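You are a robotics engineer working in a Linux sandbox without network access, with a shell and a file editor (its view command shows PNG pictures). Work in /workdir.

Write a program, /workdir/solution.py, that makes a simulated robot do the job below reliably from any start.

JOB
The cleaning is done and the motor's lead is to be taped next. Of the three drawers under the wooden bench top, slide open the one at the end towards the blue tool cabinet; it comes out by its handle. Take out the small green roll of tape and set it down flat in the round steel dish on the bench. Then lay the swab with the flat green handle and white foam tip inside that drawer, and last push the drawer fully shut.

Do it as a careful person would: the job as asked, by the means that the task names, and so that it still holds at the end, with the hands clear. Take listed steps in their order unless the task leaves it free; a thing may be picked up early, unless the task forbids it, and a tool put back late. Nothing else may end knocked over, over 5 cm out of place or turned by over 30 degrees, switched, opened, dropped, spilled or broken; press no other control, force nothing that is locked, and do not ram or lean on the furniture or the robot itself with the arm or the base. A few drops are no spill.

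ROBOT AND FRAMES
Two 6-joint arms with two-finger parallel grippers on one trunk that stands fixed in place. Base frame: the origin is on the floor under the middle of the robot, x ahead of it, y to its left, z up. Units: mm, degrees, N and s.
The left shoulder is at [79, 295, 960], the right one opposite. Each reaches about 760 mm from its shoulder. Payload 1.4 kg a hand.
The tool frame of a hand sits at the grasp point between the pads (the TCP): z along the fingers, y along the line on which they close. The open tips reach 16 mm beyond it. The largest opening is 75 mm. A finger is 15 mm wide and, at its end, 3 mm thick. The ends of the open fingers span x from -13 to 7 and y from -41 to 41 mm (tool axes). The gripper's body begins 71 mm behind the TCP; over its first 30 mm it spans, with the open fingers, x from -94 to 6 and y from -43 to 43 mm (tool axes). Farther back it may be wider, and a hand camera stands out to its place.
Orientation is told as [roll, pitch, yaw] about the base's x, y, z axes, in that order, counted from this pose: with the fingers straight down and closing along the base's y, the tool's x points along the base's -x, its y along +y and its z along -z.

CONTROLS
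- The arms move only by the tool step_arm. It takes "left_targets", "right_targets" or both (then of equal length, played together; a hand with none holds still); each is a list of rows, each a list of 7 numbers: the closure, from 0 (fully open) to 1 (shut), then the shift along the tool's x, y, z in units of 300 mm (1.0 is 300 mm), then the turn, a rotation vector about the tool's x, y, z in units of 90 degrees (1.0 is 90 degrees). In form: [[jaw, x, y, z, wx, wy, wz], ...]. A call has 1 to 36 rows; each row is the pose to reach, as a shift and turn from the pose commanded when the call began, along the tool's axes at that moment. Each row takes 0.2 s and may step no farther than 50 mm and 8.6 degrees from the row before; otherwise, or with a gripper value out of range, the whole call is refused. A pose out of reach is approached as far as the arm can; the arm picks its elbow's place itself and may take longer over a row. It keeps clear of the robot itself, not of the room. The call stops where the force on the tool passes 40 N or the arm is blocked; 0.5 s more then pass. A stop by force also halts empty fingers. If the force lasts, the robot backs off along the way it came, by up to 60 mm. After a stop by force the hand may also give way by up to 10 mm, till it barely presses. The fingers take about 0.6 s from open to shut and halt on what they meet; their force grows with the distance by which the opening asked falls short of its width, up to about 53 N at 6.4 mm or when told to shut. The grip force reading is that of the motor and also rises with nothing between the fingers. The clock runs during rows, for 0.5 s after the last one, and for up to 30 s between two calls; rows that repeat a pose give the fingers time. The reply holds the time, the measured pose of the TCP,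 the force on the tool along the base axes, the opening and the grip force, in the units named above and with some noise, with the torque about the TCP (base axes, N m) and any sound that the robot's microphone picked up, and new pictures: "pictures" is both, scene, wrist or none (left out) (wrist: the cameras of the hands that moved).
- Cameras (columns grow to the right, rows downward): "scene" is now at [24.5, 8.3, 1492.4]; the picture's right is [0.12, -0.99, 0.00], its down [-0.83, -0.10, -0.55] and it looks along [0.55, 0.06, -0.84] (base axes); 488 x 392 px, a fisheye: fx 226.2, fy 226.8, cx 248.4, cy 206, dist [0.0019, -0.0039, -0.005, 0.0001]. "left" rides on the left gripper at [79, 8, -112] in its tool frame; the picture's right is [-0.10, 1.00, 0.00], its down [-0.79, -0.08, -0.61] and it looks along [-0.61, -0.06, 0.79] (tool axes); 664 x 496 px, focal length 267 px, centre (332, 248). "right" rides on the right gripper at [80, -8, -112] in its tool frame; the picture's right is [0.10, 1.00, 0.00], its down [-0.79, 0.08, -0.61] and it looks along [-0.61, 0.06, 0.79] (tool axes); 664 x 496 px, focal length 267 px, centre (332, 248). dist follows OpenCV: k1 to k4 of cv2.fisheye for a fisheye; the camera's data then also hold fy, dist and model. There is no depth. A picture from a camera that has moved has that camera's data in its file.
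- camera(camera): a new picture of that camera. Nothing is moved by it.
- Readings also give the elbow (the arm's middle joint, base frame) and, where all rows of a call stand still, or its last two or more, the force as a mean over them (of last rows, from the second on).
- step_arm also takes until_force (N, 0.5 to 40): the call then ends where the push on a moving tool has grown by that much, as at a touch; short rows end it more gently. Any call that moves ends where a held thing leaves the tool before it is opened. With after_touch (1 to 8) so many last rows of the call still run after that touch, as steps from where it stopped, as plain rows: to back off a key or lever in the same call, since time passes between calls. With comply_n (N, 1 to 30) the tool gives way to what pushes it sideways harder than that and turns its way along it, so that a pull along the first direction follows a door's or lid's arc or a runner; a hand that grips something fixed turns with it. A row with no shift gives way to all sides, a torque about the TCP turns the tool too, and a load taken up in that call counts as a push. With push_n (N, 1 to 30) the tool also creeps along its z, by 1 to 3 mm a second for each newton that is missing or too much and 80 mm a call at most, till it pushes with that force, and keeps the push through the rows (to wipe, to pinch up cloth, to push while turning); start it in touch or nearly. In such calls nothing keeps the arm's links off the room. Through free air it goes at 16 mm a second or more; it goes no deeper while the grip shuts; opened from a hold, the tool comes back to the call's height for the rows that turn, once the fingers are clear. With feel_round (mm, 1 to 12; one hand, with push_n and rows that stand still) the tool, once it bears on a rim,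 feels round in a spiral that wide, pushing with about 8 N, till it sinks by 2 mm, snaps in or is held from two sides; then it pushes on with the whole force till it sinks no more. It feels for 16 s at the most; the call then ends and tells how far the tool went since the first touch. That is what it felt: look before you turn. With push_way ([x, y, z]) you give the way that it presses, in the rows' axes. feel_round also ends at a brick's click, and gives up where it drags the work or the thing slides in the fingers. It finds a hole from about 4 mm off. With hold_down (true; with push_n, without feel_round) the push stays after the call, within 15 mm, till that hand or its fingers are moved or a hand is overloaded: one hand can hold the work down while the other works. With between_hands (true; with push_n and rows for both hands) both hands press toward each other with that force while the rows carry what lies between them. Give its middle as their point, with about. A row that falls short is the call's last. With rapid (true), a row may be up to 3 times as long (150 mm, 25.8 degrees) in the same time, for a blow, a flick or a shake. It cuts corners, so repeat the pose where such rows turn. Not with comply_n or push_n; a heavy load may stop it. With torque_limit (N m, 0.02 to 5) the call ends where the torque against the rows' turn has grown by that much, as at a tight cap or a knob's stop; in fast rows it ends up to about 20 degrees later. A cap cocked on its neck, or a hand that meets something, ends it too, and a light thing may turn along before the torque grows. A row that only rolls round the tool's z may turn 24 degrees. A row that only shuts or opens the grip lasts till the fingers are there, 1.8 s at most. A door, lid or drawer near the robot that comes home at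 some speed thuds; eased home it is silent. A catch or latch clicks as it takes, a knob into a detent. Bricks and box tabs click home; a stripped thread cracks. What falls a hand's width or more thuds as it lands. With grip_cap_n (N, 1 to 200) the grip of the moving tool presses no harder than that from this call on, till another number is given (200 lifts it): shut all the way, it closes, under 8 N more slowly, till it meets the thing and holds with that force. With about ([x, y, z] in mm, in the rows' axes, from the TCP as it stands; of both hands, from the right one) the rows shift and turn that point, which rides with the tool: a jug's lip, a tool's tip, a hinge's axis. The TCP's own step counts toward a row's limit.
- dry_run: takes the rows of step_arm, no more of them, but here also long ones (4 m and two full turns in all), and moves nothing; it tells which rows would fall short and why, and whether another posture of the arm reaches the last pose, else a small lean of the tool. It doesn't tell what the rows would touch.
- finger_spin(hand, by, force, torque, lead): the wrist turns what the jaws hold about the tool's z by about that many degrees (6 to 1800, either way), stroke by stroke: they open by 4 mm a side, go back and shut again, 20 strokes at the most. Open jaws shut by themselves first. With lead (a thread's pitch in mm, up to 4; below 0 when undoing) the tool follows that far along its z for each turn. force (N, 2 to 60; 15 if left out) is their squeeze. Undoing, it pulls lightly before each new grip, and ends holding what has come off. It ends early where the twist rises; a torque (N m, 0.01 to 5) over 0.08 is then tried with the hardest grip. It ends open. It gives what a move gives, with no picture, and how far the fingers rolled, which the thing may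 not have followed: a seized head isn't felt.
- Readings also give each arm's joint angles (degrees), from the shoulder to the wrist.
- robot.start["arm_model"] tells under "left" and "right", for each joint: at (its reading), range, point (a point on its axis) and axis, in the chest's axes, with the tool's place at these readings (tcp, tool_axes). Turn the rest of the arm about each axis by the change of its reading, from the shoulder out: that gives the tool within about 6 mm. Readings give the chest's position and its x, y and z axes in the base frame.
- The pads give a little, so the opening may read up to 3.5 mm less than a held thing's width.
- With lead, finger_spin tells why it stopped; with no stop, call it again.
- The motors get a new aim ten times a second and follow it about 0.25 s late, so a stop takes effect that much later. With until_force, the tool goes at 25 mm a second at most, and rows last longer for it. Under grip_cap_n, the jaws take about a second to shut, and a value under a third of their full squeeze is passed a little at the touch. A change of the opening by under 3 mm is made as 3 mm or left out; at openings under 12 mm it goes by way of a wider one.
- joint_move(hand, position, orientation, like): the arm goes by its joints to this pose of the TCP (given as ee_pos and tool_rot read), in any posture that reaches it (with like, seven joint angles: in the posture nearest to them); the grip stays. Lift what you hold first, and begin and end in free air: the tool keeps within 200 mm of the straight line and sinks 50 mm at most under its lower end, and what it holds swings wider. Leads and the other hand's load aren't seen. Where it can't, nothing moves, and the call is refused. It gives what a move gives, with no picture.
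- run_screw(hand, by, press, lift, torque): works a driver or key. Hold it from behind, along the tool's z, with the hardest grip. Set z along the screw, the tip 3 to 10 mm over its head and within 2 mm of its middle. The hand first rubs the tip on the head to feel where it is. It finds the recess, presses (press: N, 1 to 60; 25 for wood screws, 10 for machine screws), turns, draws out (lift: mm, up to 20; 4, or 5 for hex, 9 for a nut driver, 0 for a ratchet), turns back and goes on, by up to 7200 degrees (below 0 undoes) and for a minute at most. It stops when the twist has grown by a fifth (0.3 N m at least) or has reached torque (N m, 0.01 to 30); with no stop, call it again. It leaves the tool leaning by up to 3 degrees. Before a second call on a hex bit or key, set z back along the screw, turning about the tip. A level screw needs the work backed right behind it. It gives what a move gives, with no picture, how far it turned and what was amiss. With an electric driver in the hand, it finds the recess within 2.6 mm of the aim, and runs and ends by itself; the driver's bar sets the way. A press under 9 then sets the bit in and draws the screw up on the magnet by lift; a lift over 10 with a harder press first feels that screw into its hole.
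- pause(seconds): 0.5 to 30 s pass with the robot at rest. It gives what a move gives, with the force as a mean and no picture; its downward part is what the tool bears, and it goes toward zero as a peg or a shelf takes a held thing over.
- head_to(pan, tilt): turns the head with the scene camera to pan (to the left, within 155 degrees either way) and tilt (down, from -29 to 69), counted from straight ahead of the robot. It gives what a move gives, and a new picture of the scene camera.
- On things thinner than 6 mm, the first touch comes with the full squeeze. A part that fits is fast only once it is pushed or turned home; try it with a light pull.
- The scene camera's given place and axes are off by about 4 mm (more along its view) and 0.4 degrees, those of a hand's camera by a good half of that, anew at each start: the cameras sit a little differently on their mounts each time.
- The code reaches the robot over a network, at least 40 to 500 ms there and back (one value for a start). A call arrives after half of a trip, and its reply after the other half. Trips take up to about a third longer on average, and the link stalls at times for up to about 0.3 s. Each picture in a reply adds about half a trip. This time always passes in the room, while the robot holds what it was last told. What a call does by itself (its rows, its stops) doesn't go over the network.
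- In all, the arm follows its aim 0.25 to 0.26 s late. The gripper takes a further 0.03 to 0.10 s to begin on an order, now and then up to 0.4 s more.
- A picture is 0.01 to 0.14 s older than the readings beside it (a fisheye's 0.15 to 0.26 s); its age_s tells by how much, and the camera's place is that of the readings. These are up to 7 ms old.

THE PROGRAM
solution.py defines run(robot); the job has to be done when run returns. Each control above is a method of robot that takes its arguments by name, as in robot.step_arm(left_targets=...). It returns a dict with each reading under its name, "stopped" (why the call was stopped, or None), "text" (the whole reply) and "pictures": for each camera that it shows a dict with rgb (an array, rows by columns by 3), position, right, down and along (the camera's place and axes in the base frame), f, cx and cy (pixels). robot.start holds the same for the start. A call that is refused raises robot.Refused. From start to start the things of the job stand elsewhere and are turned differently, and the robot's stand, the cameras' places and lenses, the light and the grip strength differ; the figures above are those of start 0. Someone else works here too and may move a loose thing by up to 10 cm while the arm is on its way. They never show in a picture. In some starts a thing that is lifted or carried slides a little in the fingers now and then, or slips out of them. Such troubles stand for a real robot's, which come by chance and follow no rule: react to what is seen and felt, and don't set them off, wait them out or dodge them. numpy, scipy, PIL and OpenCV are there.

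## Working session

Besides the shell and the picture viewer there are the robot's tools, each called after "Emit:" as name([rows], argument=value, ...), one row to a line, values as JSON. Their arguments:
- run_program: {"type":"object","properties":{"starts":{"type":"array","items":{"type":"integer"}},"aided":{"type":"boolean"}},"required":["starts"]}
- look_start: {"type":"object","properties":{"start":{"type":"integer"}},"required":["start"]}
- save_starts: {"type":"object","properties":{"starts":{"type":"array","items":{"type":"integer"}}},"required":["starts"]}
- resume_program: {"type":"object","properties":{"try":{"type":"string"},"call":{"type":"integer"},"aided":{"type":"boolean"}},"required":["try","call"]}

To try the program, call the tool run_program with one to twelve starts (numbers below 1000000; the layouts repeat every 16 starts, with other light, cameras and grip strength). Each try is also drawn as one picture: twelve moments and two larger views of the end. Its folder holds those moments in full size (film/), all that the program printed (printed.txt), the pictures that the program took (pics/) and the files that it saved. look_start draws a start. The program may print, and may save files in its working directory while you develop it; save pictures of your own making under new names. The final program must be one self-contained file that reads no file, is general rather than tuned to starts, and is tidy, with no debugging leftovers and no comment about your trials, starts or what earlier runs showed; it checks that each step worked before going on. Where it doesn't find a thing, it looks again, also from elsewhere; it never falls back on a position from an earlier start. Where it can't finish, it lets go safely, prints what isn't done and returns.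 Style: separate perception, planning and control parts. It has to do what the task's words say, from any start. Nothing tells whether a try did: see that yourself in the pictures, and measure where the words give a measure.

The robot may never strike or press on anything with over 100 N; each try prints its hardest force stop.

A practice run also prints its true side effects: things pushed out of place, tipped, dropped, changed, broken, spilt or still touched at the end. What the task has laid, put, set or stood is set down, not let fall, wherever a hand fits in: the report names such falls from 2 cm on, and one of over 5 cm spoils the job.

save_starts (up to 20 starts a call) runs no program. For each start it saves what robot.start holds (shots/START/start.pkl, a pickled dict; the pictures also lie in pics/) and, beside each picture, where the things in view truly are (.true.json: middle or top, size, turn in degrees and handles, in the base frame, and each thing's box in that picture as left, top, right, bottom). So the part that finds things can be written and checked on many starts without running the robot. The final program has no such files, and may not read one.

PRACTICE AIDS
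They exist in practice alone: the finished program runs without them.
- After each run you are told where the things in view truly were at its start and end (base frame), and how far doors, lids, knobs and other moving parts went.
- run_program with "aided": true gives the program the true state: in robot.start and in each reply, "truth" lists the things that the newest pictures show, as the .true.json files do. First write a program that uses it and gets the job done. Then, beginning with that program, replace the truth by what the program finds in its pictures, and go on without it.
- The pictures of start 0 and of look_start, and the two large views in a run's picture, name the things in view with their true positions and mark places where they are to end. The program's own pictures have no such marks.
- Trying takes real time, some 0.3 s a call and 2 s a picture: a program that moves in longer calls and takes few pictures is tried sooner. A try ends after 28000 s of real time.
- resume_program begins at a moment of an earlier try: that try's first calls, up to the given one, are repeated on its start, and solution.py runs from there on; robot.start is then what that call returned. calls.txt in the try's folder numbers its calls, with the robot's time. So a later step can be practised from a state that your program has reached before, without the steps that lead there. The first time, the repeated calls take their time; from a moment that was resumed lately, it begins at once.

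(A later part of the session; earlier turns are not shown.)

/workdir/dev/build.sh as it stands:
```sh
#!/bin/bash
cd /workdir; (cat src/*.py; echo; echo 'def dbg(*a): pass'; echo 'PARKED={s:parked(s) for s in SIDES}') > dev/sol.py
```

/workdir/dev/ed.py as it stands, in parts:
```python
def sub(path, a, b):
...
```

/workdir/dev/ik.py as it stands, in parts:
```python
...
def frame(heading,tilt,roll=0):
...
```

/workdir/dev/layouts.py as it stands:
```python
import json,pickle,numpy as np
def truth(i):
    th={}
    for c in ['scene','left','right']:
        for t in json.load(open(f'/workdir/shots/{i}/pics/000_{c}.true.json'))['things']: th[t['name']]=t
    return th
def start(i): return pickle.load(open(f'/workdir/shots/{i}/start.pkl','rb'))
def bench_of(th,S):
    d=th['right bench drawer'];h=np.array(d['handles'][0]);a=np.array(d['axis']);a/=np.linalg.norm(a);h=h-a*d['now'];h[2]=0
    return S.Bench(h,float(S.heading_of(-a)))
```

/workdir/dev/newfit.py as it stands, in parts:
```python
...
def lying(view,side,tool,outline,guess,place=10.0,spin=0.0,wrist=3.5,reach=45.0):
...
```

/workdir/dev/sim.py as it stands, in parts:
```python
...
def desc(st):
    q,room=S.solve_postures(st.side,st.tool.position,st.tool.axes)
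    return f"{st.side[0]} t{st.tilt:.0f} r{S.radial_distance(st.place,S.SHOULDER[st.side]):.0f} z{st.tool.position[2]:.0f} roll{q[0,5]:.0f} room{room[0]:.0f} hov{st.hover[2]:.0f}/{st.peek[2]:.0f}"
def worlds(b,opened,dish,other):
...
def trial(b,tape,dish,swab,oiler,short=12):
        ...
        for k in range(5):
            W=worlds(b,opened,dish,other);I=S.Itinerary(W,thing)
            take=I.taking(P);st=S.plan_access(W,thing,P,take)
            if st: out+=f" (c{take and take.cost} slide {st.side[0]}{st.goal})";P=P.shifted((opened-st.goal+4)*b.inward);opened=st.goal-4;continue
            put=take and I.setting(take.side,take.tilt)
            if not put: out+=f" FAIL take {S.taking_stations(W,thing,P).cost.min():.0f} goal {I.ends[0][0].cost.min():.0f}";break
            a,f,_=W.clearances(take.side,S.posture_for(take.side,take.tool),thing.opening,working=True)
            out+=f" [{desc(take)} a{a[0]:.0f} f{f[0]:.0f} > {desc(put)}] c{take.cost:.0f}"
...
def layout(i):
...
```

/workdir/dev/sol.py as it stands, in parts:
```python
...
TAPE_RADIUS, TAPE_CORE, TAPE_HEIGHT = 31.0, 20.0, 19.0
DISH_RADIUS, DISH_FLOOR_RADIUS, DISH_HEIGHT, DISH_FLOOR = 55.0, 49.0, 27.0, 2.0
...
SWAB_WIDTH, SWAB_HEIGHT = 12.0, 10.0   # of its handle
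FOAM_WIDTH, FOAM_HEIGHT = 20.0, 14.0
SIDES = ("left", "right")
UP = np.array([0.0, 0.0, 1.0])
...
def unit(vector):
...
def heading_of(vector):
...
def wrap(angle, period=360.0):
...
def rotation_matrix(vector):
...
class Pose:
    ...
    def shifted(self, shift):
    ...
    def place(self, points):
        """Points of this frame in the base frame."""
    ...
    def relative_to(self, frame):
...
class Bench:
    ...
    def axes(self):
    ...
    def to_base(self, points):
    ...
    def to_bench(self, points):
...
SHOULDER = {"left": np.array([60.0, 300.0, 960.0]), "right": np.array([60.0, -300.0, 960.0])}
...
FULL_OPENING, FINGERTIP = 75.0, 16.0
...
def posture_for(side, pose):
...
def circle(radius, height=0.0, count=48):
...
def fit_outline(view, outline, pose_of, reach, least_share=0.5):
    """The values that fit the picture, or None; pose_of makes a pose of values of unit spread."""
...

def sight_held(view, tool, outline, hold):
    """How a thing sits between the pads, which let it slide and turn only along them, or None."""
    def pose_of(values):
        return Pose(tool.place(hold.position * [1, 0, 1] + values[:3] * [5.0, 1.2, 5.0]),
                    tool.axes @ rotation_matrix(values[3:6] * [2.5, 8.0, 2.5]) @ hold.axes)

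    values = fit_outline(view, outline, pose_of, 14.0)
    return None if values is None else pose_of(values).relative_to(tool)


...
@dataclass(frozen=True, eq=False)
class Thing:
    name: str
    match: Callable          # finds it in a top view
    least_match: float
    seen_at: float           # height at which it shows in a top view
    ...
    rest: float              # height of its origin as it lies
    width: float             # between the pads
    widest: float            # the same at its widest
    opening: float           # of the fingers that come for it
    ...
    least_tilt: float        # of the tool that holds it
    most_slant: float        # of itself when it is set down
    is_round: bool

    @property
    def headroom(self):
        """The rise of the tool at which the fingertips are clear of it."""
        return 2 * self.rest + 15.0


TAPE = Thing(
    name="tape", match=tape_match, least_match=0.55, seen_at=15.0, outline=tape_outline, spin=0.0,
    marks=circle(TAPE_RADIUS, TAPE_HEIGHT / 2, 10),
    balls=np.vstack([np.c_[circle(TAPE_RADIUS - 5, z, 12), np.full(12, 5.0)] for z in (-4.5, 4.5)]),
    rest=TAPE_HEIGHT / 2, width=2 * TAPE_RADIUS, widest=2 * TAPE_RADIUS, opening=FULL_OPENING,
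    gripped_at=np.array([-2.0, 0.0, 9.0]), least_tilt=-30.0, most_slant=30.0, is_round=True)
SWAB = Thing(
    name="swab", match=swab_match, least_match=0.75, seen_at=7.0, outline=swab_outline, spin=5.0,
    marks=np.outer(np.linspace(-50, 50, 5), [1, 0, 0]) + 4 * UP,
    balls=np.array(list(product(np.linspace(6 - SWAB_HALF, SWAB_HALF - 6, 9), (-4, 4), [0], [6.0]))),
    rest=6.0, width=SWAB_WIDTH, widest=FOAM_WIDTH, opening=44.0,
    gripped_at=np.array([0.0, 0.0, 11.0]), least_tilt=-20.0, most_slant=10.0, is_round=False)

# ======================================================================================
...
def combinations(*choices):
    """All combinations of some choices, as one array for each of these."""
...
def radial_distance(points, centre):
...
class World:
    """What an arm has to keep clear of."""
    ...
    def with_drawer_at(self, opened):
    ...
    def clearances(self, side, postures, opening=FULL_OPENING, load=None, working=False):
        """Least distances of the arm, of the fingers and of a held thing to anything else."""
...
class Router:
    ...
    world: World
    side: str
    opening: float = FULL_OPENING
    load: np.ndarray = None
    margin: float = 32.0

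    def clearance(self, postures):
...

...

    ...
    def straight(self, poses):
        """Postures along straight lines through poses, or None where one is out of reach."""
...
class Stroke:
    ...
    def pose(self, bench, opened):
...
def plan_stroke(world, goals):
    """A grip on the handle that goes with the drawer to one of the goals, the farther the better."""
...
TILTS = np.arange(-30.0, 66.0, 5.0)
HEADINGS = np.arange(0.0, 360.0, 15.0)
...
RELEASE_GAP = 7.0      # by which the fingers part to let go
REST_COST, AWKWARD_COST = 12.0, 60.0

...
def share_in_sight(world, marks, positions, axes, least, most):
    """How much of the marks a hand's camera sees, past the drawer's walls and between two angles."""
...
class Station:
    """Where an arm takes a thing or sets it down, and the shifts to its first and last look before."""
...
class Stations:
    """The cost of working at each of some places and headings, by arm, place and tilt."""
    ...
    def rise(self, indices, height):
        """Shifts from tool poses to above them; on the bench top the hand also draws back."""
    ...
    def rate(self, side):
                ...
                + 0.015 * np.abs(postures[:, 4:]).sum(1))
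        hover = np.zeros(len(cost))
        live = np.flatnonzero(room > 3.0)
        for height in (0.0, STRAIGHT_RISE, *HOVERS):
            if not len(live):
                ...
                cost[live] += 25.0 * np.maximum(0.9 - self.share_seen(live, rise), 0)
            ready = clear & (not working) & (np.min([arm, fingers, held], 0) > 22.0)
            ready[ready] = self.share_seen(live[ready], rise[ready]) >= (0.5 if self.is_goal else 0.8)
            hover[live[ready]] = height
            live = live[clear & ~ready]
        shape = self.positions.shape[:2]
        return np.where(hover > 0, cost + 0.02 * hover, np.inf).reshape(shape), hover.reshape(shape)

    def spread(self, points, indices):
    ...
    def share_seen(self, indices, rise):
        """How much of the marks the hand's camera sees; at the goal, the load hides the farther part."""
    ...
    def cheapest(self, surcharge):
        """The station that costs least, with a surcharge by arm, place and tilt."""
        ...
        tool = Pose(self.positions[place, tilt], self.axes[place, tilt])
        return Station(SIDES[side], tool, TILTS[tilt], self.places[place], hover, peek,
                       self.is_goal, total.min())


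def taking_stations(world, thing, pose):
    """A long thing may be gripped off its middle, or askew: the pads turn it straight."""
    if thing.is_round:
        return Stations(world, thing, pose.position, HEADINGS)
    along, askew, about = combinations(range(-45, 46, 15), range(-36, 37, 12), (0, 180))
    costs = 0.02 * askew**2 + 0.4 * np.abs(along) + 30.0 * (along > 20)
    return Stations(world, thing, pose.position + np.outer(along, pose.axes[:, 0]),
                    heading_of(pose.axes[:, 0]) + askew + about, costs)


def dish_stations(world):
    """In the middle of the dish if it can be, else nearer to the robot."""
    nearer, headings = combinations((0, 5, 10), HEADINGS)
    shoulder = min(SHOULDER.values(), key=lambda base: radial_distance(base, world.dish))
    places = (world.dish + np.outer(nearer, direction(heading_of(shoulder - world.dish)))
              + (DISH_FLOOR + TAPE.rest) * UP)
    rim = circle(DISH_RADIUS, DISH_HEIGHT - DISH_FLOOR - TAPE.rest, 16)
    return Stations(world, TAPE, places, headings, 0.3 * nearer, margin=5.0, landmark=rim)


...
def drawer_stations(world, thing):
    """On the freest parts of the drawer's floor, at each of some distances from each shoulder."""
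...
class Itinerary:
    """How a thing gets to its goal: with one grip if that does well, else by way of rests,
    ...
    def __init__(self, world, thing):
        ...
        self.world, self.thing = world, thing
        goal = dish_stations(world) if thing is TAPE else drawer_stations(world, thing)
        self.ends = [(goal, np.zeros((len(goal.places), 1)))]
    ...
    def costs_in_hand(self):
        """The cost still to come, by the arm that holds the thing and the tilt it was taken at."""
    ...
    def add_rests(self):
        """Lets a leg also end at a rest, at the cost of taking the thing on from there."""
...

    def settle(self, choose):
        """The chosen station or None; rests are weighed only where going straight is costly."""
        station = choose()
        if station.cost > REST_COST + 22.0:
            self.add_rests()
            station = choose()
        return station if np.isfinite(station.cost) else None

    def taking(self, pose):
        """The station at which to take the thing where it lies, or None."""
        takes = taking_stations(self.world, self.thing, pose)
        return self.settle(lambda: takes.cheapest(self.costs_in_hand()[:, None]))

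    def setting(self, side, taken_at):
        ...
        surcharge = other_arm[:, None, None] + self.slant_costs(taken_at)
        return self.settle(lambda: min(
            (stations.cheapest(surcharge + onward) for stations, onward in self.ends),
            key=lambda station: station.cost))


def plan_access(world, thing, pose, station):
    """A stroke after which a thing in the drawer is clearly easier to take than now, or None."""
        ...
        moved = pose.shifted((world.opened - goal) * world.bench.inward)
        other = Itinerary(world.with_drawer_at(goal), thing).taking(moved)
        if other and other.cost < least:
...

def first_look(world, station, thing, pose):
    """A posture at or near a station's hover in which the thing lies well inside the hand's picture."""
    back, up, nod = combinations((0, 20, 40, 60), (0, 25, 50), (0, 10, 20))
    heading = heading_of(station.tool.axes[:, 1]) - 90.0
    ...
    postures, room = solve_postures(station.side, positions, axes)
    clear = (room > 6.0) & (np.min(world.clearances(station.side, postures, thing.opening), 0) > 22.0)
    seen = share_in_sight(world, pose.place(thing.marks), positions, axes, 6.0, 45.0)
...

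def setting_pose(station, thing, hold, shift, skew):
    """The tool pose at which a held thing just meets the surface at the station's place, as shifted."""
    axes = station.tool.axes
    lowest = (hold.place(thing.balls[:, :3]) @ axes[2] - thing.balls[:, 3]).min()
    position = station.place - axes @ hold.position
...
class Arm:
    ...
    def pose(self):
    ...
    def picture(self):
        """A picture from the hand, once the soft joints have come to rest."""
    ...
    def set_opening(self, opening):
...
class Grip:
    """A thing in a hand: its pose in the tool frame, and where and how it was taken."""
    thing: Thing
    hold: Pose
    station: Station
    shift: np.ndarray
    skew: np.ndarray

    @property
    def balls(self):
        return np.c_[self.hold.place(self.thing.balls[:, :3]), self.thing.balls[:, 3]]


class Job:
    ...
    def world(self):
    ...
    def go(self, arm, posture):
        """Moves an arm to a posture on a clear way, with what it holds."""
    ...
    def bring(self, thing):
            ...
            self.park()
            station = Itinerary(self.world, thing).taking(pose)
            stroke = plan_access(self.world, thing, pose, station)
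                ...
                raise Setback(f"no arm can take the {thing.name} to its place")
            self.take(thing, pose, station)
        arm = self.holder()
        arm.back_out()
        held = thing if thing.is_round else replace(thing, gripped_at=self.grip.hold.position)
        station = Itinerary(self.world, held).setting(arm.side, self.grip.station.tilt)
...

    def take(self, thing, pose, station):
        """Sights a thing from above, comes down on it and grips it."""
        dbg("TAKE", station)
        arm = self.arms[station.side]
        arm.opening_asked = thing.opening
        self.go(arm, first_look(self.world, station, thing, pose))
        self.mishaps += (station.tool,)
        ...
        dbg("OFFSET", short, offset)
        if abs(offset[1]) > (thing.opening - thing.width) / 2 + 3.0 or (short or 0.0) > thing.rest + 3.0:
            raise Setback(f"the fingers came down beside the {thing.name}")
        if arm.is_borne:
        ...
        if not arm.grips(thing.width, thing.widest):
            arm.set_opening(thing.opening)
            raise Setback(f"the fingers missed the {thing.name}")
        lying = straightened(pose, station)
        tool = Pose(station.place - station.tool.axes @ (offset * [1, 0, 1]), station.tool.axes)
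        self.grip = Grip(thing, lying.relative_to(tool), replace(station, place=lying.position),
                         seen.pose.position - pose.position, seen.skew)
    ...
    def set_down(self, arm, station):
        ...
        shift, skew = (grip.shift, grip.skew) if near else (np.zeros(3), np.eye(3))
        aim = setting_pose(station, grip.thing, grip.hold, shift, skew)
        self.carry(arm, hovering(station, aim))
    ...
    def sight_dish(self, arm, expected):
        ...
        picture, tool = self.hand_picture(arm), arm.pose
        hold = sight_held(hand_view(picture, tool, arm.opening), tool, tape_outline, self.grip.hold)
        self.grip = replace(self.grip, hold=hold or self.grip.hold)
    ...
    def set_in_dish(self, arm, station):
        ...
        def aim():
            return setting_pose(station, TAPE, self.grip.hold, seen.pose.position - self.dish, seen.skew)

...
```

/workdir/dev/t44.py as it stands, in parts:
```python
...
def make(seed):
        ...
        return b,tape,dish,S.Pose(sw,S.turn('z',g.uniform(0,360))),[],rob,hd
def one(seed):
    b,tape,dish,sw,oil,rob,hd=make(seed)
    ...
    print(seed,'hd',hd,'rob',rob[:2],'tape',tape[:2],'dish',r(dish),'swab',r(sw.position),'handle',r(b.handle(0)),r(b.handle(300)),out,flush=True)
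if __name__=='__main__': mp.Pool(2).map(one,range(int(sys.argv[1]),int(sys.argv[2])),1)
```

```bash
cd /workdir/dev; cat ed.py; cat > e1.py <<'E'
from ed import *
sub(N,'''        hover = np.zeros(len(cost))
        live = np.flatnonzero(room > 3.0)
''','''        hover, hover_cost = np.zeros(len(cost)), np.full(len(cost), np.inf)
        live = np.flatnonzero(room > 3.0)
''')
sub(N,'''            ready = clear & (not working) & (np.min([arm, fingers, held], 0) > 22.0)
            ready[ready] = self.share_seen(live[ready], rise[ready]) >= (0.5 if self.is_goal else 0.8)
            hover[live[ready]] = height
            live = live[clear & ~ready]
        shape = self.positions.shape[:2]
        return np.where(hover > 0, cost + 0.02 * hover, np.inf).reshape(shape), hover.reshape(shape)
''','''            live, rise, clearance = live[clear], rise[clear], np.min([arm, fingers, held], 0)[clear]
            if not working:
                lack = self.hover_lack(live, rise, clearance)
                price = 0.02 * height + MAKESHIFT_COST * np.select([lack <= 0, lack < 1], [0, 1 + lack], np.inf)
                hover[live] = np.where(price < hover_cost[live], height, hover[live])
                hover_cost[live] = np.minimum(price, hover_cost[live])
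                live = live[lack > 0]
        shape = self.positions.shape[:2]
        return (cost + hover_cost).reshape(shape), hover.reshape(shape)

    def hover_lack(self, indices, rise, clearance):
        """How poor the room and the view are at hovers: up to 0 they are good, from 1 on of no use."""
        wanted = 0.5 if self.is_goal else 0.8
        return np.maximum((22.0 - clearance) / 12.0, (1 - self.share_seen(indices, rise) / wanted) / 0.55)
''')
sub(N,"REST_COST, AWKWARD_COST = 12.0, 60.0","REST_COST, AWKWARD_COST, MAKESHIFT_COST = 12.0, 60.0, 70.0")
sub(N,'''    side: str
    tool: Pose
    tilt: float
''','''    side: str
    tool: Pose
    opening: float
    tilt: float
''')
sub(N,'''        return Station(SIDES[side], tool, TILTS[tilt], self.places[place], hover, peek,
                       self.is_goal, total.min())''','''        return Station(SIDES[side], tool, self.opening, TILTS[tilt], self.places[place], hover, peek,
                       self.is_goal, total.min())''')
sub(N,'''    """A long thing may be gripped off its middle, or askew: the pads turn it straight."""
    if thing.is_round:
        return Stations(world, thing, pose.position, HEADINGS)
    along, askew, about = combinations(range(-45, 46, 15), range(-36, 37, 12), (0, 180))
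    costs = 0.02 * askew**2 + 0.4 * np.abs(along) + 30.0 * (along > 20)
    return Stations(world, thing, pose.position + np.outer(along, pose.axes[:, 0]),
                    heading_of(pose.axes[:, 0]) + askew + about, costs)
''','''    """A long thing may be gripped off its middle, or askew: the pads turn it straight."""
    def lengthwise(opening, offsets, angles):
        along, askew, about = combinations(offsets, angles, (0, 180))
        costs = 0.02 * askew**2 + 0.4 * np.abs(along) + 30.0 * (along > 20)
        return Stations(world, replace(thing, opening=opening),
                        pose.position + np.outer(along, pose.axes[:, 0]),
                        heading_of(pose.axes[:, 0]) + askew + about, costs)

    if thing.is_round:
        return [Stations(world, thing, pose.position, HEADINGS)]
    return [lengthwise(thing.opening, range(-45, 46, 15), range(-36, 37, 12)),
            lengthwise(FULL_OPENING, (-30, -15, 0), (-60, -48, 48, 60))]
''')
sub(N,'''    def settle(self, choose):
        """The chosen station or None; rests are weighed only where going straight is costly."""
        station = choose()
        if station.cost > REST_COST + 22.0:
            self.add_rests()
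            station = choose()
        return station if np.isfinite(station.cost) else None
''','''    def settle(self, choices):
        """The cheapest of the choices or None; rests are weighed only where going straight is costly."""
        if min(station.cost for station in choices()) > REST_COST + 22.0:
            self.add_rests()
        station = min(choices(), key=lambda station: station.cost)
        return station if np.isfinite(station.cost) else None
''')
sub(N,'''        return self.settle(lambda: takes.cheapest(self.costs_in_hand()[:, None]))''',
'''        return self.settle(lambda: [stations.cheapest(self.costs_in_hand()[:, None]) for stations in takes])''')
sub(N,'''        return self.settle(lambda: min(
            (stations.cheapest(surcharge + onward) for stations, onward in self.ends),
            key=lambda station: station.cost))''','''        return self.settle(lambda: [stations.cheapest(surcharge + onward) for stations, onward in self.ends])''')
sub(N,"world.clearances(station.side, postures, thing.opening), 0) > 22.0)","world.clearances(station.side, postures, station.opening), 0) > 22.0)")
sub(J,"arm.opening_asked = thing.opening","arm.opening_asked = station.opening")
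sub(J,"> (thing.opening - thing.width) / 2 + 3.0","> (station.opening - thing.width) / 2 + 3.0")
sub(J,"arm.set_opening(thing.opening)","arm.set_opening(station.opening)")
E
python3 e1.py; ./build.sh; sed -i 's/S.taking_stations(W,thing,P).cost.min()/min(x.cost.min() for x in S.taking_stations(W,thing,P))/; s/take.tool),thing.opening/take.tool),take.opening/' sim.py; sed -i "s/def one(seed):/def one(seed):/; s/mp.Pool(2).map(one,range(int(sys.argv\[1\]),int(sys.argv\[2\])),1)/mp.Pool(2).map(one,range(int(sys.argv[1]),int(sys.argv[2])) if len(sys.argv)==3 else list(map(int,sys.argv[1:])),1)/" t44.py; OMP_NUM_THREADS=1 python3 t44.py 9 81 24 56 91 106 121 130 146 149
```

```text
def sub(path, a, b):
    s=open(path).read(); assert s.count(a)==1,(path,a,s.count(a)); open(path,'w').write(s.replace(a,b))
B,P,N,C,J=['/workdir/src/'+n for n in ('10_base.py','20_perception.py','30_plan.py','50_control.py','60_job.py')]
81 hd 45 rob [-300. -522.] tape [41. 94.] dish [608, 1036] swab [489, 858] handle [541, 693] [471, 394] l310.0
    tape: FAIL take 5 goal inf (ginf) 13s
    swab: [l t10 r489 z817 roll7 room36 hov70/27 a75 f40 > l t10 r507 z685 roll73 room29 hov70/27] c5 (g3) 8s  shut l0.0
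9 hd -45 rob [ 300. -422.] tape [151. 135.] dish [788, 730] swab [727, 573] handle [593, 499] [295, 488] l270.0
    tape: FAIL take 2 goal inf (ginf) 18s
    swab: [r t40 r573 z816 roll-60 room17 hov70/27 a35 f40 > r t40 r441 z684 roll20 room105 hov70/27] c28 (g1) 6s  shut l0.0
56 hd 45 rob [-350. -472.] tape [ 30. 145.] dish [667, 856] swab [665, 733] handle [563, 649] [526, 355] r310.0
    tape: [l t35 r554 z684 roll6 room87 hov70/34 a19 f27 > l t45 r667 z818 roll-4 room12 hov70/70] c23 (g16) 1s
    swab: [l t50 r665 z815 roll-17 room22 hov70/27 a42 f40 > l t45 r617 z683 roll31 room34 hov70/27] c95 (g3) 10s  shut r0.0
24 hd 45 rob [-400. -522.] tape [67. 88.] dish [586, 815] swab [480, 871] handle [629, 707] [571, 418] l310.0
    tape: (c195.0612798166457 slide r328.0) [r t5 r503 z686 roll-38 room16 hov110/110 a13 f6 > r t0 r502 z686 roll-72 room22 hov110/34] c160 [l t30 r569 z684 roll35 room37 hov90/34 a27 f11 > l t30 r586 z819 roll-3 room30 hov70/70] c10 (g5) 21s
    swab: [l t35 r480 z817 roll89 room45 hov70/27 a47 f40 > l t35 r624 z684 roll-7 room16 hov70/27] c14 (g4) 5s  shut l0.0
106 hd -45 rob [ 350. -222.] tape [133. 115.] dish [749, 703] swab [596, 815] handle [403, 521] [132, 617] l250.0
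    tape: [l t-30 r271 z686 roll-56 room113 hov90/34 a19 f10 > l t-25 r464 z819 roll81 room48 hov70/34] c135 [r t50 r352 z815 roll-5 room37 hov70/34 a29 f40 > r t55 r703 z821 roll4 room11 hov70/58] c38 (g33) 25s
    swab: [l t45 r596 z816 roll-56 room11 hov70/27 a23 f40 > l t40 r286 z684 roll92 room48 hov70/27] c40 (g2) 11s  shut l0.0
91 hd -45 rob [ 400. -222.] tape [141.  93.] dish [684, 649] swab [658, 883] handle [418, 571] [172, 660] l310.0
    tape: (cNone slide l263.0) [l t-30 r226 z686 roll-35 room104 hov110/34 a10 f-1 > l t-30 r458 z818 roll-76 room41 hov70/34] c69 [r t45 r402 z816 roll-4 room71 hov70/34 a36 f40 > r t45 r649 z818 roll-5 room29 hov70/70] c16 (g12) 43s
    swab: [l t50 r658 z815 roll26 room15 hov70/27 a60 f40 > l t50 r471 z815 roll-1 room95 hov70/27] c74 [l t5 r471 z817 roll-1 room33 hov70/27 a75 f40 > l t5 r315 z684 roll-22 room110 hov70/27] c4 (g1) 17s  shut l0.0
121 hd 45 rob [-400. -472.] tape [135.  88.] dish [595, 949] swab [484, 772] handle [610, 658] [576, 371] r310.0
    tape: (c196.7797540504659 slide r328.0) [r t0 r493 z686 roll-46 room14 hov90/90 a18 f1 > r t-5 r447 z686 roll9 room25 hov110/34] c164 [l t35 r578 z684 roll44 room32 hov110/34 a14 f6 > l t35 r595 z819 roll-14 room39 hov70/70] c19 (g7) 22s
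    swab: [l t35 r484 z817 roll-2 room138 hov70/27 a47 f40 > l t35 r620 z684 roll-12 room19 hov70/27] c11 (g2) 7s  shut r0.0
146 hd 90 rob [-550. -472.] tape [ 84. 123.] dish [536, 1090] swab [663, 1099] handle [519, 914] [506, 680] l310.0
    tape: [l t25 r574 z685 roll14 room26 hov70/34 a28 f13 > l t20 r536 z819 roll-2 room36 hov90/90] c7 (g4) 1s
    swab: [l t50 r663 z815 roll21 room18 hov70/27 a10 f40 > l t45 r585 z683 roll27 room71 hov70/27] c103 (g3) 7s  shut l0.0
149 hd 45 rob [-350. -522.] tape [ 90. 141.] dish [660, 1037] swab [670, 771] handle [584, 698] [521, 403] l310.0
    tape: [l t35 r619 z684 roll-4 room22 hov90/34 a19 f12 > l t45 r660 z818 roll5 room18 hov70/70] c20 (g13) 1s
    swab: [l t50 r670 z815 roll23 room9 hov70/27 a10 f40 > l t45 r623 z683 roll36 room21 hov70/27] c109 (g3) 9s  shut l0.0
130 hd -45 rob [ 400. -222.] tape [153. 109.] dish [722, 844] swab [599, 705] handle [418, 571] [172, 660] l310.0
    tape: (cNone slide l263.0) (c155.69552831613893 slide l230.0) [l t-30 r275 z686 roll-51 room111 hov110/34 a16 f4 > l t-30 r458 z818 roll75 room40 hov70/34] c82 [l t50 r458 z815 roll2 room89 hov70/34 a63 f40 > l t60 r712 z833 roll2 room18 hov70/42] c51 (g45) 76s
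    swab: [l t40 r599 z816 roll45 room18 hov70/27 a36 f40 > l t35 r305 z684 roll102 room29 hov70/27] c29 (g2) 7s  shut l0.0
```

```bash
cd /workdir/dev; cat > t49.py <<'E'
from t44 import *
for seed in (81,9):
    b,tape,dish,sw,oil,rob,hd=make(seed);print(seed,b.to_bench(dish),b.to_bench(sw.position))
    W=worlds(b,298,dish,[]);print(S.dish_stations(W).cost.min(), S.dish_stations(replace(W,clutter=())).cost.min())
    for k in (0,5,10,15,20):
        sh=min(S.SHOULDER.values(),key=lambda s:S.radial_distance(dish,s));d=dish+k*S.unit((sh-dish)*[1,1,0])
        print(k,S.dish_stations(replace(W,clutter=(),dish=d)).cost.min())
E
OMP_NUM_THREADS=1 python3 t49.py; cat t45.py
```

```text
81 [-294.  314.  800.] [-214.  150.  806.]
inf 6.909861764659691
0 6.909861764659691
5 6.909904695886437
10 5.9548644904840184
15 5.10760140635234
20 5.104875346584373
9 [-181.  163.  800.] [-18. 132. 806.]
48.01150635639128 48.01150635639128
0 48.01150635639128
5 44.43762463740724
10 41.99006367662122
15 39.82458413289759
20 37.42370803773693
"""reach limits for swab and dish"""
from sim import *
import multiprocessing as mp
b,tape,dish,sw,oil=layout(11)
W=worlds(b,290,b.to_base([-400,200,800]),[])
sh=S.SHOULDER['right'];az=15.
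def swab(r):
    out=f'{r}: '
    for a in range(0,181,15):
        p=sh*[1,1,0]+r*S.direction(az)+[0,0,806]
        st=S.taking_stations(W,S.SWAB,S.Pose(p,S.turn('z',az+a)));c=st.cost.min()
        out+=f'{c:4.0f}/{S.TILTS[np.unravel_index(st.cost.argmin(),st.cost.shape)[2]]:<3.0f}' if np.isfinite(c) else '   X    '
    return out
def dishes(r):
    st=S.dish_stations(replace(W,dish=sh*[1,1,0]+r*S.direction(az)+[0,0,800]))
    if not np.isfinite(st.cost.min()): return f'{r} X'
    s=st.cheapest(0.0);return f'{r} c{s.cost:.0f} {desc(s)}'
if __name__=='__main__':
    print('     '+''.join(f'{a:5d}   ' for a in range(0,181,15)))
    print('\n'.join(mp.Pool(2).map(swab,range(540,761,20))))
    print('\n'.join(mp.Pool(2).map(dishes,range(690,761,5))))
```

```bash
cd /workdir/dev; cat > t50.py <<'E'
"""tape staged near the front wall in the real layouts"""
from sim import *
import multiprocessing as mp
def one(a):
    i,u,v=a
    b,tape,dish,sw,oil=layout(i)
    g=S.plan_stroke(S.World(S.PARKED,b),S.TRAVELS);opened=g.goal-12
    W=worlds(b,opened,dish,[]);P=S.Pose(b.to_base([u,v-opened,677.]),np.eye(3))
    st=S.taking_stations(W,S.TAPE,P)[0]
    if not np.isfinite(st.cost.min()): return f'{i} ({u},{v}) X'
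    s=st.cheapest(0.0)
    seen=S.share_in_sight(W,P.place(S.TAPE.marks),(s.tool.position+s.hover)[None],s.tool.axes[None],-2,50)[0]
    cl=np.min(W.clearances(s.side,S.posture_for(s.side,s.tool.shifted(s.hover))))
    return f'{i} ({u},{v}) op{opened:.0f} c{s.cost:.0f} {desc(s)} seen{seen} cl{cl:.0f}'
print('\n'.join(mp.Pool(2).map(one,[(i,u,v) for i in (0,3,6,7,9,1,5,8,11,12,15) for u,v in ((35,88),(70,88),(110,88),(150,88),(160,110))])))
E
OMP_NUM_THREADS=1 python3 t50.py
```

```text
0 (35,88) op298 c12 l t-20 r558 z686 roll-105 room14 hov110/34 seen0.9 cl28
0 (70,88) op298 c112 l t45 r593 z683 roll49 room28 hov110/34 seen0.8 cl23
0 (110,88) op298 c152 r t10 r524 z686 roll-22 room13 hov110/110 seen0.4 cl36
0 (150,88) X
0 (160,110) X
3 (35,88) op298 c8 r t-20 r423 z686 roll-44 room28 hov110/34 seen0.9 cl28
3 (70,88) op298 c17 r t-10 r439 z686 roll-38 room31 hov130/130 seen0.7 cl49
3 (110,88) op298 c27 r t-15 r460 z686 roll-54 room19 hov110/110 seen0.8 cl27
3 (150,88) op298 c38 r t-15 r483 z686 roll-72 room26 hov110/42 seen0.9 cl25
3 (160,110) op298 c7 r t40 r507 z684 roll73 room65 hov110/34 seen0.9 cl29
6 (35,88) op298 c7 l t40 r484 z684 roll69 room94 hov110/34 seen0.9 cl33
6 (70,88) op298 c12 l t40 r519 z684 roll51 room92 hov110/34 seen0.9 cl27
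6 (110,88) op298 c31 l t-15 r558 z686 roll-106 room10 hov110/110 seen0.8 cl31
6 (150,88) X
6 (160,110) op298 c6 l t40 r605 z684 roll8 room54 hov110/34 seen0.8 cl29
7 (35,88) op298 c157 r t15 r534 z685 roll-25 room23 hov130/130 seen0.4 cl52
7 (70,88) X
7 (110,88) X
7 (150,88) X
7 (160,110) X
9 (35,88) op298 c131 r t5 r506 z686 roll-53 room18 hov110/110 seen0.5 cl30
9 (70,88) op298 c157 r t15 r529 z685 roll-43 room24 hov130/130 seen0.4 cl52
9 (110,88) X
9 (150,88) X
9 (160,110) op298 c109 r t50 r609 z682 roll55 room7 hov110/34 seen0.6 cl28
1 (35,88) op298 c7 l t-20 r247 z686 roll19 room101 hov110/34 seen0.9 cl28
1 (70,88) op298 c15 l t-10 r218 z686 roll52 room72 hov130/130 seen0.7 cl49
1 (110,88) op298 c17 l t-10 r188 z686 roll44 room62 hov130/130 seen0.7 cl22
1 (150,88) X
1 (160,110) op298 c12 l t-30 r175 z686 roll-24 room102 hov110/34 seen1.0 cl24
5 (35,88) op298 c7 l t-20 r256 z686 roll-3 room92 hov110/34 seen0.9 cl28
5 (70,88) op298 c14 l t-10 r243 z686 roll25 room101 hov130/130 seen0.7 cl49
5 (110,88) op298 c16 l t-10 r234 z686 roll18 room99 hov130/130 seen0.7 cl22
5 (150,88) X
5 (160,110) op298 c12 l t-30 r254 z686 roll-51 room110 hov110/34 seen1.0 cl24
8 (35,88) op258 c9 r t25 r483 z685 roll-94 room43 hov70/34 seen1.0 cl23
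8 (70,88) op258 c14 l t-10 r423 z686 roll15 room31 hov130/130 seen0.7 cl49
8 (110,88) op258 c16 l t-10 r422 z686 roll11 room29 hov130/130 seen0.7 cl49
8 (150,88) op258 c37 r t-15 r368 z686 roll36 room77 hov110/42 seen0.9 cl25
8 (160,110) op258 c10 l t35 r449 z684 roll108 room16 hov110/34 seen1.0 cl29
11 (35,88) op278 c7 l t-20 r368 z686 roll-9 room33 hov110/34 seen0.9 cl28
11 (70,88) op278 c14 l t-10 r359 z686 roll22 room87 hov130/130 seen0.7 cl49
11 (110,88) op278 c16 l t-10 r353 z686 roll-8 room85 hov130/130 seen0.7 cl49
11 (150,88) op278 c37 l t-15 r352 z686 roll-36 room85 hov110/42 seen0.9 cl25
11 (160,110) op278 c12 l t-30 r374 z686 roll-57 room80 hov110/34 seen1.0 cl29
12 (35,88) op278 c7 l t-20 r341 z686 roll-2 room52 hov110/34 seen0.9 cl28
12 (70,88) op278 c14 l t-10 r326 z686 roll31 room104 hov130/130 seen0.7 cl49
12 (110,88) op278 c16 l t-10 r313 z686 roll1 room101 hov130/130 seen0.7 cl49
12 (150,88) op278 c37 l t-15 r305 z686 roll-28 room97 hov110/42 seen0.9 cl25
12 (160,110) op278 c12 l t-30 r325 z686 roll-47 room84 hov110/34 seen1.0 cl29
15 (35,88) op298 c7 l t-20 r288 z686 roll-13 room82 hov110/34 seen0.9 cl28
15 (70,88) op298 c14 l t-10 r282 z686 roll16 room114 hov130/130 seen0.7 cl49
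15 (110,88) op298 c16 l t-10 r282 z686 roll9 room113 hov130/130 seen0.7 cl22
15 (150,88) X
15 (160,110) op298 c13 l t-30 r311 z686 roll-63 room107 hov110/34 seen1.0 cl24
```

```bash
cd /workdir/dev; cat > t51.py <<'E'
"""tape staged near the front wall in the real layouts: wall grip"""
from sim import *
import multiprocessing as mp
def one(a):
    i,u,v=a
    b,tape,dish,sw,oil=layout(i)
    g=S.plan_stroke(S.World(S.PARKED,b),S.TRAVELS);out=f'{i} ({u},{v})'
    for opened in (g.goal-12,324):
        W=worlds(b,opened,dish,[]);P=S.Pose(b.to_base([u,v-opened,677.]),np.eye(3))
        out+=f'\n     op{opened:.0f} c{S.taking_stations(W,S.TAPE,P)[0].cost.min():.0f} wall:'
        sts=[S.Stations(W,replace(S.TAPE,opening=34.,gripped_at=np.array([-6.,y,9.])),P.position,S.HEADINGS) for y in (-25,25)]
        st=min(sts,key=lambda s:s.cost.min())
        if not np.isfinite(st.cost.min()): out+=' X';continue
        s=st.cheapest(0.0)
        seen=S.share_in_sight(W,P.place(S.TAPE.marks),(s.tool.position+s.hover)[None],s.tool.axes[None],-2,50)[0]
        cl=np.min(W.clearances(s.side,S.posture_for(s.side,s.tool.shifted(s.hover))))
        out+=f' c{s.cost:.0f} {desc(s)} hd{S.wrap(S.heading_of(s.tool.axes[:,1])-90-b.heading):.0f} seen{seen} cl{cl:.0f}'
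    return out
L=[(0,70,88),(0,110,88),(0,150,88),(0,160,110),(0,150,100),(6,150,88),(7,35,88),(7,70,88),(7,110,88),(7,160,110),(9,70,88),(9,110,88),(9,160,110),(1,150,88),(5,150,88),(15,150,88)]
print('\n'.join(mp.Pool(2).map(one,L)))
E
OMP_NUM_THREADS=1 python3 t51.py
```

```text
0 (70,88)
     op298 c112 wall: c6 l t35 r593 z684 roll21 room34 hov70/34 hd-105 seen1.0 cl17
     op324 c112 wall: c5 l t30 r591 z684 roll20 room21 hov70/34 hd-105 seen1.0 cl17
0 (110,88)
     op298 c152 wall: c12 l t40 r633 z684 roll7 room26 hov70/34 hd-90 seen1.0 cl12
     op324 c127 wall: c7 r t30 r500 z684 roll87 room18 hov70/34 hd-105 seen1.0 cl17
0 (150,88)
     op298 cinf wall: c14 r t40 r541 z684 roll67 room20 hov70/34 hd-90 seen1.0 cl12
     op324 cinf wall: c10 r t25 r518 z685 roll65 room25 hov70/34 hd-90 seen1.0 cl13
0 (160,110)
     op298 cinf wall: c8 r t35 r565 z684 roll50 room20 hov70/34 hd-75 seen1.0 cl27
     op324 c14 wall: c5 r t25 r542 z685 roll49 room21 hov70/34 hd-75 seen1.0 cl25
0 (150,100)
     op298 c126 wall: c10 r t45 r552 z683 roll68 room13 hov70/34 hd-90 seen1.0 cl22
     op324 c36 wall: c5 r t30 r528 z684 roll66 room22 hov70/34 hd-90 seen1.0 cl24
6 (150,88)
     op298 cinf wall: c4 l t30 r598 z684 roll8 room24 hov70/34 hd-105 seen1.0 cl17
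     op324 cinf wall: c4 l t35 r602 z684 roll6 room40 hov70/34 hd-105 seen1.0 cl17
7 (35,88)
     op298 c157 wall: c14 r t35 r534 z684 roll69 room18 hov70/34 hd-90 seen1.0 cl12
     op324 c149 wall: c9 r t20 r511 z685 roll65 room22 hov70/34 hd-90 seen1.0 cl13
7 (70,88)
     op298 cinf wall: c18 r t40 r550 z684 roll65 room15 hov70/34 hd-90 seen1.0 cl12
     op324 c156 wall: c11 r t25 r528 z685 roll62 room18 hov70/34 hd-90 seen1.0 cl13
7 (110,88)
     op298 cinf wall: c25 r t40 r571 z684 roll60 room4 hov70/34 hd-90 seen1.0 cl12
     op324 cinf wall: c13 r t35 r549 z684 roll59 room20 hov70/34 hd-90 seen1.0 cl12
7 (160,110)
     op298 cinf wall: c16 r t50 r617 z682 roll36 room20 hov90/34 hd-75 seen1.0 cl27
     op324 cinf wall: c10 r t40 r596 z684 roll38 room20 hov70/34 hd-75 seen1.0 cl27
9 (70,88)
     op298 c157 wall: c5 r t30 r529 z684 roll65 room23 hov70/34 hd-105 seen1.0 cl17
     op324 c34 wall: c5 r t25 r511 z685 roll62 room36 hov70/34 hd-105 seen1.0 cl17
9 (110,88)
     op298 cinf wall: c11 r t30 r558 z684 roll45 room23 hov70/34 hd-90 seen1.0 cl12
     op324 c162 wall: c5 r t35 r540 z684 roll59 room29 hov70/34 hd-105 seen1.0 cl17
9 (160,110)
     op298 c109 wall: c9 r t40 r609 z684 roll26 room26 hov70/34 hd-75 seen1.0 cl27
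     op324 c12 wall: c6 r t40 r592 z684 roll40 room21 hov70/34 hd-90 seen1.0 cl32
1 (150,88)
     op298 cinf wall: c7 l t-30 r162 z688 roll-24 room102 hov90/34 hd75 seen1.0 cl19
     op324 cinf wall: c90 l t-30 r141 z688 roll-28 room88 hov90/34 hd90 seen1.0 cl8
5 (150,88)
     op298 cinf wall: c8 l t-30 r231 z688 roll-51 room111 hov90/34 hd75 seen1.0 cl19
     op324 cinf wall: c91 l t-30 r205 z688 roll-60 room83 hov90/34 hd90 seen1.0 cl8
15 (150,88)
     op298 cinf wall: c8 l t-30 r287 z688 roll-63 room107 hov90/34 hd75 seen1.0 cl19
     op324 cinf wall: c17 l t50 r261 z682 roll107 room19 hov90/34 hd-90 seen1.0 cl12
```

```bash
cd /workdir/dev; cp -r ../src /tmp/src_makeshift; cp /tmp/src_v20/*.py ../src/; cat > e2.py <<'E'
from ed import *
sub(P,'''def sight_held(view, tool, outline, hold):
    """How a thing sits between the pads, which let it slide and turn only along them, or None."""
    def pose_of(values):
        return Pose(tool.place(hold.position * [1, 0, 1] + values[:3] * [5.0, 1.2, 5.0]),
                    tool.axes @ rotation_matrix(values[3:6] * [2.5, 8.0, 2.5]) @ hold.axes)

    values = fit_outline(view, outline, pose_of, 14.0)
''','''def sight_held(view, tool, thing, hold):
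    """How a thing sits between the pads, which let it slide and turn only along them, or None."""
    def pose_of(values):
        return Pose(tool.place(thing.centred(hold.position) + values[:3] * [5.0, 1.2, 5.0]),
                    tool.axes @ rotation_matrix(values[3:6] * [2.5, 8.0, 2.5]) @ hold.axes)

    values = fit_outline(view, thing.outline, pose_of, 14.0)
''')
sub(P,'''class Thing:
    name: str
''','''class Thing:
    """A loose thing, with one way to grip it."""
    name: str
''')
sub(P,'''    width: float             # between the pads
''','''    is_round: bool
    width: float             # between the pads
''')
sub(P,'''    most_slant: float        # of itself when it is set down
    is_round: bool
''','''    most_slant: float        # of itself when it is set down
    most_askew: int = 0      # of itself between the open fingers
''')
sub(P,'''        return 2 * self.rest + 15.0
''','''        return 2 * self.rest + 15.0

    def centred(self, position):
        """Where the closing pads take its origin from a position in the tool frame."""
        return np.array([position[0], self.gripped_at[1], position[2]])
''')
sub(P,'''    rest=TAPE_HEIGHT / 2, width=2 * TAPE_RADIUS, widest=2 * TAPE_RADIUS, opening=FULL_OPENING,
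    gripped_at=np.array([-2.0, 0.0, 9.0]), least_tilt=-30.0, most_slant=30.0, is_round=True)
''','''    rest=TAPE_HEIGHT / 2, is_round=True, width=2 * TAPE_RADIUS, widest=2 * TAPE_RADIUS,
    opening=FULL_OPENING, gripped_at=np.array([-2.0, 0.0, 9.0]), least_tilt=-30.0, most_slant=30.0)
''')
sub(P,'''    rest=6.0, width=SWAB_WIDTH, widest=FOAM_WIDTH, opening=44.0,
    gripped_at=np.array([0.0, 0.0, 11.0]), least_tilt=-20.0, most_slant=10.0, is_round=False)
''','''    rest=6.0, is_round=False, width=SWAB_WIDTH, widest=FOAM_WIDTH, opening=44.0,
    gripped_at=np.array([0.0, 0.0, 11.0]), least_tilt=-20.0, most_slant=10.0, most_askew=36)

# In awkward places the tape is gripped by its wall, and the swab from further askew.
OTHER_GRIPS = {
    TAPE: [replace(TAPE, width=TAPE_RADIUS - TAPE_CORE, widest=20.0, opening=40.0, least_tilt=5.0,
                   gripped_at=np.array([0.0, aside, 9.0]), most_slant=15.0) for aside in (-24.5, 24.5)],
    SWAB: [replace(SWAB, opening=FULL_OPENING, most_askew=60)]}
''')
sub(N,"REST_COST, AWKWARD_COST = 12.0, 60.0","REST_COST, OTHER_GRIP_COST, AWKWARD_COST = 12.0, 25.0, 60.0")
sub(N,'''    side: str
    tool: Pose
    tilt: float
''','''    thing: Thing
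    side: str
    tool: Pose
    tilt: float
''')
sub(N,'''        return Station(SIDES[side], tool, TILTS[tilt], self.places[place], hover, peek,
''','''        return Station(self.thing, SIDES[side], tool, TILTS[tilt], self.places[place], hover, peek,
''')
sub(N,'''    along, askew, about = combinations(range(-45, 46, 15), range(-36, 37, 12), (0, 180))
''','''    angles = range(-thing.most_askew, thing.most_askew + 1, 12)
    along, askew, about = combinations(range(-45, 46, 15), angles, (0, 180))
''')
sub(N,'''def dish_stations(world):''','''def dish_stations(world, thing):''')
sub(N,'''              + (DISH_FLOOR + TAPE.rest) * UP)
    rim = circle(DISH_RADIUS, DISH_HEIGHT - DISH_FLOOR - TAPE.rest, 16)
    return Stations(world, TAPE, places''','''              + (DISH_FLOOR + thing.rest) * UP)
    rim = circle(DISH_RADIUS, DISH_HEIGHT - DISH_FLOOR - thing.rest, 16)
    return Stations(world, thing, places''')
sub(N,"goal = dish_stations(world) if thing is TAPE else drawer_stations(world, thing)","goal = (dish_stations if thing.is_round else drawer_stations)(world, thing)")
sub(N,'''def plan_access(world, thing, pose, station):''','''def plan_taking(world, thing, pose):
    """The station at which to take a thing, or None; other grips are weighed if the usual is awkward."""
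    stations = [Itinerary(world, thing).taking(pose)]
    if stations[0] is None or stations[0].cost > AWKWARD_COST:
        others = (Itinerary(world, other).taking(pose) for other in OTHER_GRIPS[thing])
        stations += [replace(other, cost=other.cost + OTHER_GRIP_COST) for other in others if other]
    return min(filter(None, stations), key=lambda station: station.cost, default=None)


def plan_access(world, thing, pose, station):''')
sub(N,"other = Itinerary(world.with_drawer_at(goal), thing).taking(moved)","other = plan_taking(world.with_drawer_at(goal), thing, moved)")
sub(N,'''def first_look(world, station, thing, pose):
    """A posture at or near a station's hover in which the thing lies well inside the hand's picture."""
''','''def first_look(world, station, pose):
    """A posture at or near a station's hover in which the thing lies well inside the hand's picture."""
    thing = station.thing
''')
sub(N,'''def setting_pose(station, thing, hold, shift, skew):''','''def setting_pose(station, hold, shift, skew):''')
sub(N,'''    axes = station.tool.axes
    lowest =''','''    thing, axes = station.thing, station.tool.axes
    lowest =''')
sub(J,'''    thing: Thing
    hold: Pose
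    station: Station
    shift: np.ndarray
    skew: np.ndarray

''','''    hold: Pose
    station: Station
    shift: np.ndarray
    skew: np.ndarray

    @property
    def thing(self):
        return self.station.thing

''')
sub(J,"station = Itinerary(self.world, thing).taking(pose)","station = plan_taking(self.world, thing, pose)")
sub(J,"self.take(thing, pose, station)","self.take(pose, station)")
sub(J,"held = thing if thing.is_round else replace(thing, gripped_at=self.grip.hold.position)","held = self.grip.thing if thing.is_round else replace(thing, gripped_at=self.grip.hold.position)")
sub(J,"def take(self, thing, pose, station):","def take(self, pose, station):")
sub(J,'''        arm = self.arms[station.side]
        arm.opening_asked = thing.opening
        self.go(arm, first_look(self.world, station, thing, pose))''','''        thing, arm = station.thing, self.arms[station.side]
        arm.opening_asked = thing.opening
        self.go(arm, first_look(self.world, station, pose))''')
sub(J,'''        if abs(offset[1]) > (thing.opening - thing.width) / 2 + 3.0 or (short or 0.0) > thing.rest + 3.0:
''','''        aside = abs(offset[1] - thing.gripped_at[1])
        if aside > (thing.opening - thing.width) / 2 + 3.0 or (short or 0.0) > thing.rest + 3.0:
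''')
sub(J,"station.tool.axes @ (offset * [1, 0, 1]), station.tool.axes)","station.tool.axes @ thing.centred(offset), station.tool.axes)")
sub(J,"self.grip = Grip(thing, lying.relative_to(tool)","self.grip = Grip(lying.relative_to(tool)")
sub(J,"aim = setting_pose(station, grip.thing, grip.hold, shift, skew)","aim = setting_pose(station, grip.hold, shift, skew)")
sub(J,"tool, tape_outline, self.grip.hold)","tool, self.grip.thing, self.grip.hold)")
sub(J,"setting_pose(station, TAPE, self.grip.hold,","setting_pose(station, self.grip.hold,")
E
python3 e2.py; ./build.sh; python3 - <<'E'
import re
s=open('/workdir/dev/sim.py').read()
s=s.replace("W=worlds(b,opened,dish,other);I=S.Itinerary(W,thing)\n            take=I.taking(P);","W=worlds(b,opened,dish,other);take=S.plan_taking(W,thing,P);I=S.Itinerary(W,take.thing if take else thing)\n            ")
s=s.replace("min(x.cost.min() for x in S.taking_stations(W,thing,P))","S.taking_stations(W,thing,P).cost.min()").replace("take.opening","take.thing.opening")
s=s.replace('return f"{st.side[0]} t','return f"{\'\' if st.thing in (S.TAPE,S.SWAB) else \'OTHER \'}{st.side[0]} t')
open('/workdir/dev/sim.py','w').write(s)
E
OMP_NUM_THREADS=1 python3 t44.py 24 56 91 106 121 130 146 149; cat > t52.py <<'E'
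from sim import *
import multiprocessing as mp
def one(i): return f'{i} '+trial(*layout(i))
print('\n'.join(mp.Pool(2).map(one,range(16),1)))
E
OMP_NUM_THREADS=1 python3 t52.py
```

```text
24 hd 45 rob [-400. -522.] tape [67. 88.] dish [586, 815] swab [480, 871] handle [629, 707] [571, 418] l310.0
    tape: [OTHER l t40 r640 z684 roll6 room15 hov70/34 a7 f15 > OTHER l t35 r586 z819 roll-1 room51 hov70/70] c48 (g4) 15s
    swab: [l t-10 r480 z817 roll-90 room45 hov70/27 a70 f40 > l t-10 r616 z688 roll-102 room27 hov70/27] c16 (g7) 15s  shut l0.0
56 hd 45 rob [-350. -472.] tape [ 30. 145.] dish [667, 856] swab [665, 733] handle [563, 649] [526, 355] r310.0
    tape: [l t35 r554 z684 roll6 room87 hov70/34 a19 f27 > l t45 r667 z818 roll-4 room12 hov70/70] c23 (g16) 1s
    swab: [OTHER l t50 r665 z815 roll-17 room22 hov70/27 a42 f40 > OTHER l t45 r617 z683 roll31 room34 hov70/27] c120 (g3) 48s  shut r0.0
106 hd -45 rob [ 350. -222.] tape [133. 115.] dish [749, 703] swab [596, 815] handle [403, 521] [132, 617] l250.0
    tape: [OTHER l t5 r271 z686 roll24 room91 hov70/34 a14 f11 > OTHER l t5 r464 z818 roll-6 room43 hov70/34] c81 [r t50 r352 z815 roll-5 room37 hov70/34 a29 f40 > r t55 r703 z821 roll4 room11 hov70/58] c38 (g33) 95s
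    swab: [l t45 r596 z816 roll-56 room11 hov70/27 a23 f40 > l t40 r286 z684 roll92 room48 hov70/27] c40 (g2) 21s  shut l0.0
121 hd 45 rob [-400. -472.] tape [135.  88.] dish [595, 949] swab [484, 772] handle [610, 658] [576, 371] r310.0
    tape: [OTHER r t30 r514 z685 roll76 room18 hov70/34 a20 f23 > OTHER r t30 r471 z685 roll76 room62 hov70/34] c58 [l t35 r578 z684 roll47 room28 hov110/34 a14 f6 > l t35 r595 z819 roll-14 room39 hov70/70] c19 (g7) 29s
    swab: [l t35 r484 z817 roll-2 room138 hov70/27 a47 f40 > l t35 r622 z684 roll-9 room18 hov70/27] c12 (g3) 23s  shut r0.0
91 hd -45 rob [ 400. -222.] tape [141.  93.] dish [684, 649] swab [658, 883] handle [418, 571] [172, 660] l310.0
    tape: (cNone slide l263.0) (c66.51037162335298 slide l230.0) [r t25 r459 z685 roll-88 room56 hov130/34 a7 f1 > r t45 r649 z818 roll-5 room29 hov70/70] c50 (g12) 230s
    swab: [OTHER l t50 r658 z815 roll26 room15 hov70/27 a60 f40 > OTHER l t50 r365 z682 roll-41 room69 hov70/27] c96 (g2) 50s  shut l0.0
146 hd 90 rob [-550. -472.] tape [ 84. 123.] dish [536, 1090] swab [663, 1099] handle [519, 914] [506, 680] l310.0
    tape: [l t25 r574 z685 roll14 room26 hov70/34 a28 f13 > l t20 r536 z819 roll-2 room36 hov90/90] c7 (g4) 3s
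    swab: [OTHER l t50 r663 z815 roll21 room18 hov70/27 a10 f40 > OTHER l t45 r585 z683 roll27 room71 hov70/27] c128 (g3) 39s  shut l0.0
149 hd 45 rob [-350. -522.] tape [ 90. 141.] dish [660, 1037] swab [670, 771] handle [584, 698] [521, 403] l310.0
    tape: [l t35 r619 z684 roll-4 room22 hov90/34 a19 f12 > l t45 r660 z818 roll5 room18 hov70/70] c20 (g13) 1s
    swab: [OTHER l t50 r670 z815 roll23 room9 hov70/27 a10 f40 > OTHER l t45 r623 z683 roll36 room21 hov70/27] c134 (g3) 40s  shut l0.0
130 hd -45 rob [ 400. -222.] tape [153. 109.] dish [722, 844] swab [599, 705] handle [418, 571] [172, 660] l310.0
    tape: (cNone slide l263.0) (c87.80174432029077 slide l230.0) [l t-30 r275 z686 roll-51 room111 hov110/34 a16 f4 > l t-30 r458 z818 roll75 room40 hov70/34] c82 [l t50 r458 z815 roll2 room89 hov70/34 a63 f40 > l t60 r712 z833 roll2 room18 hov70/42] c51 (g45) 312s
    swab: [l t40 r599 z816 roll45 room18 hov70/27 a36 f40 > l t35 r305 z684 roll102 room29 hov70/27] c29 (g2) 10s  shut l0.0
Still running in the background as job /tmp/bash_jobs.1000/7e0e3454bc56 (pid 14930).
```

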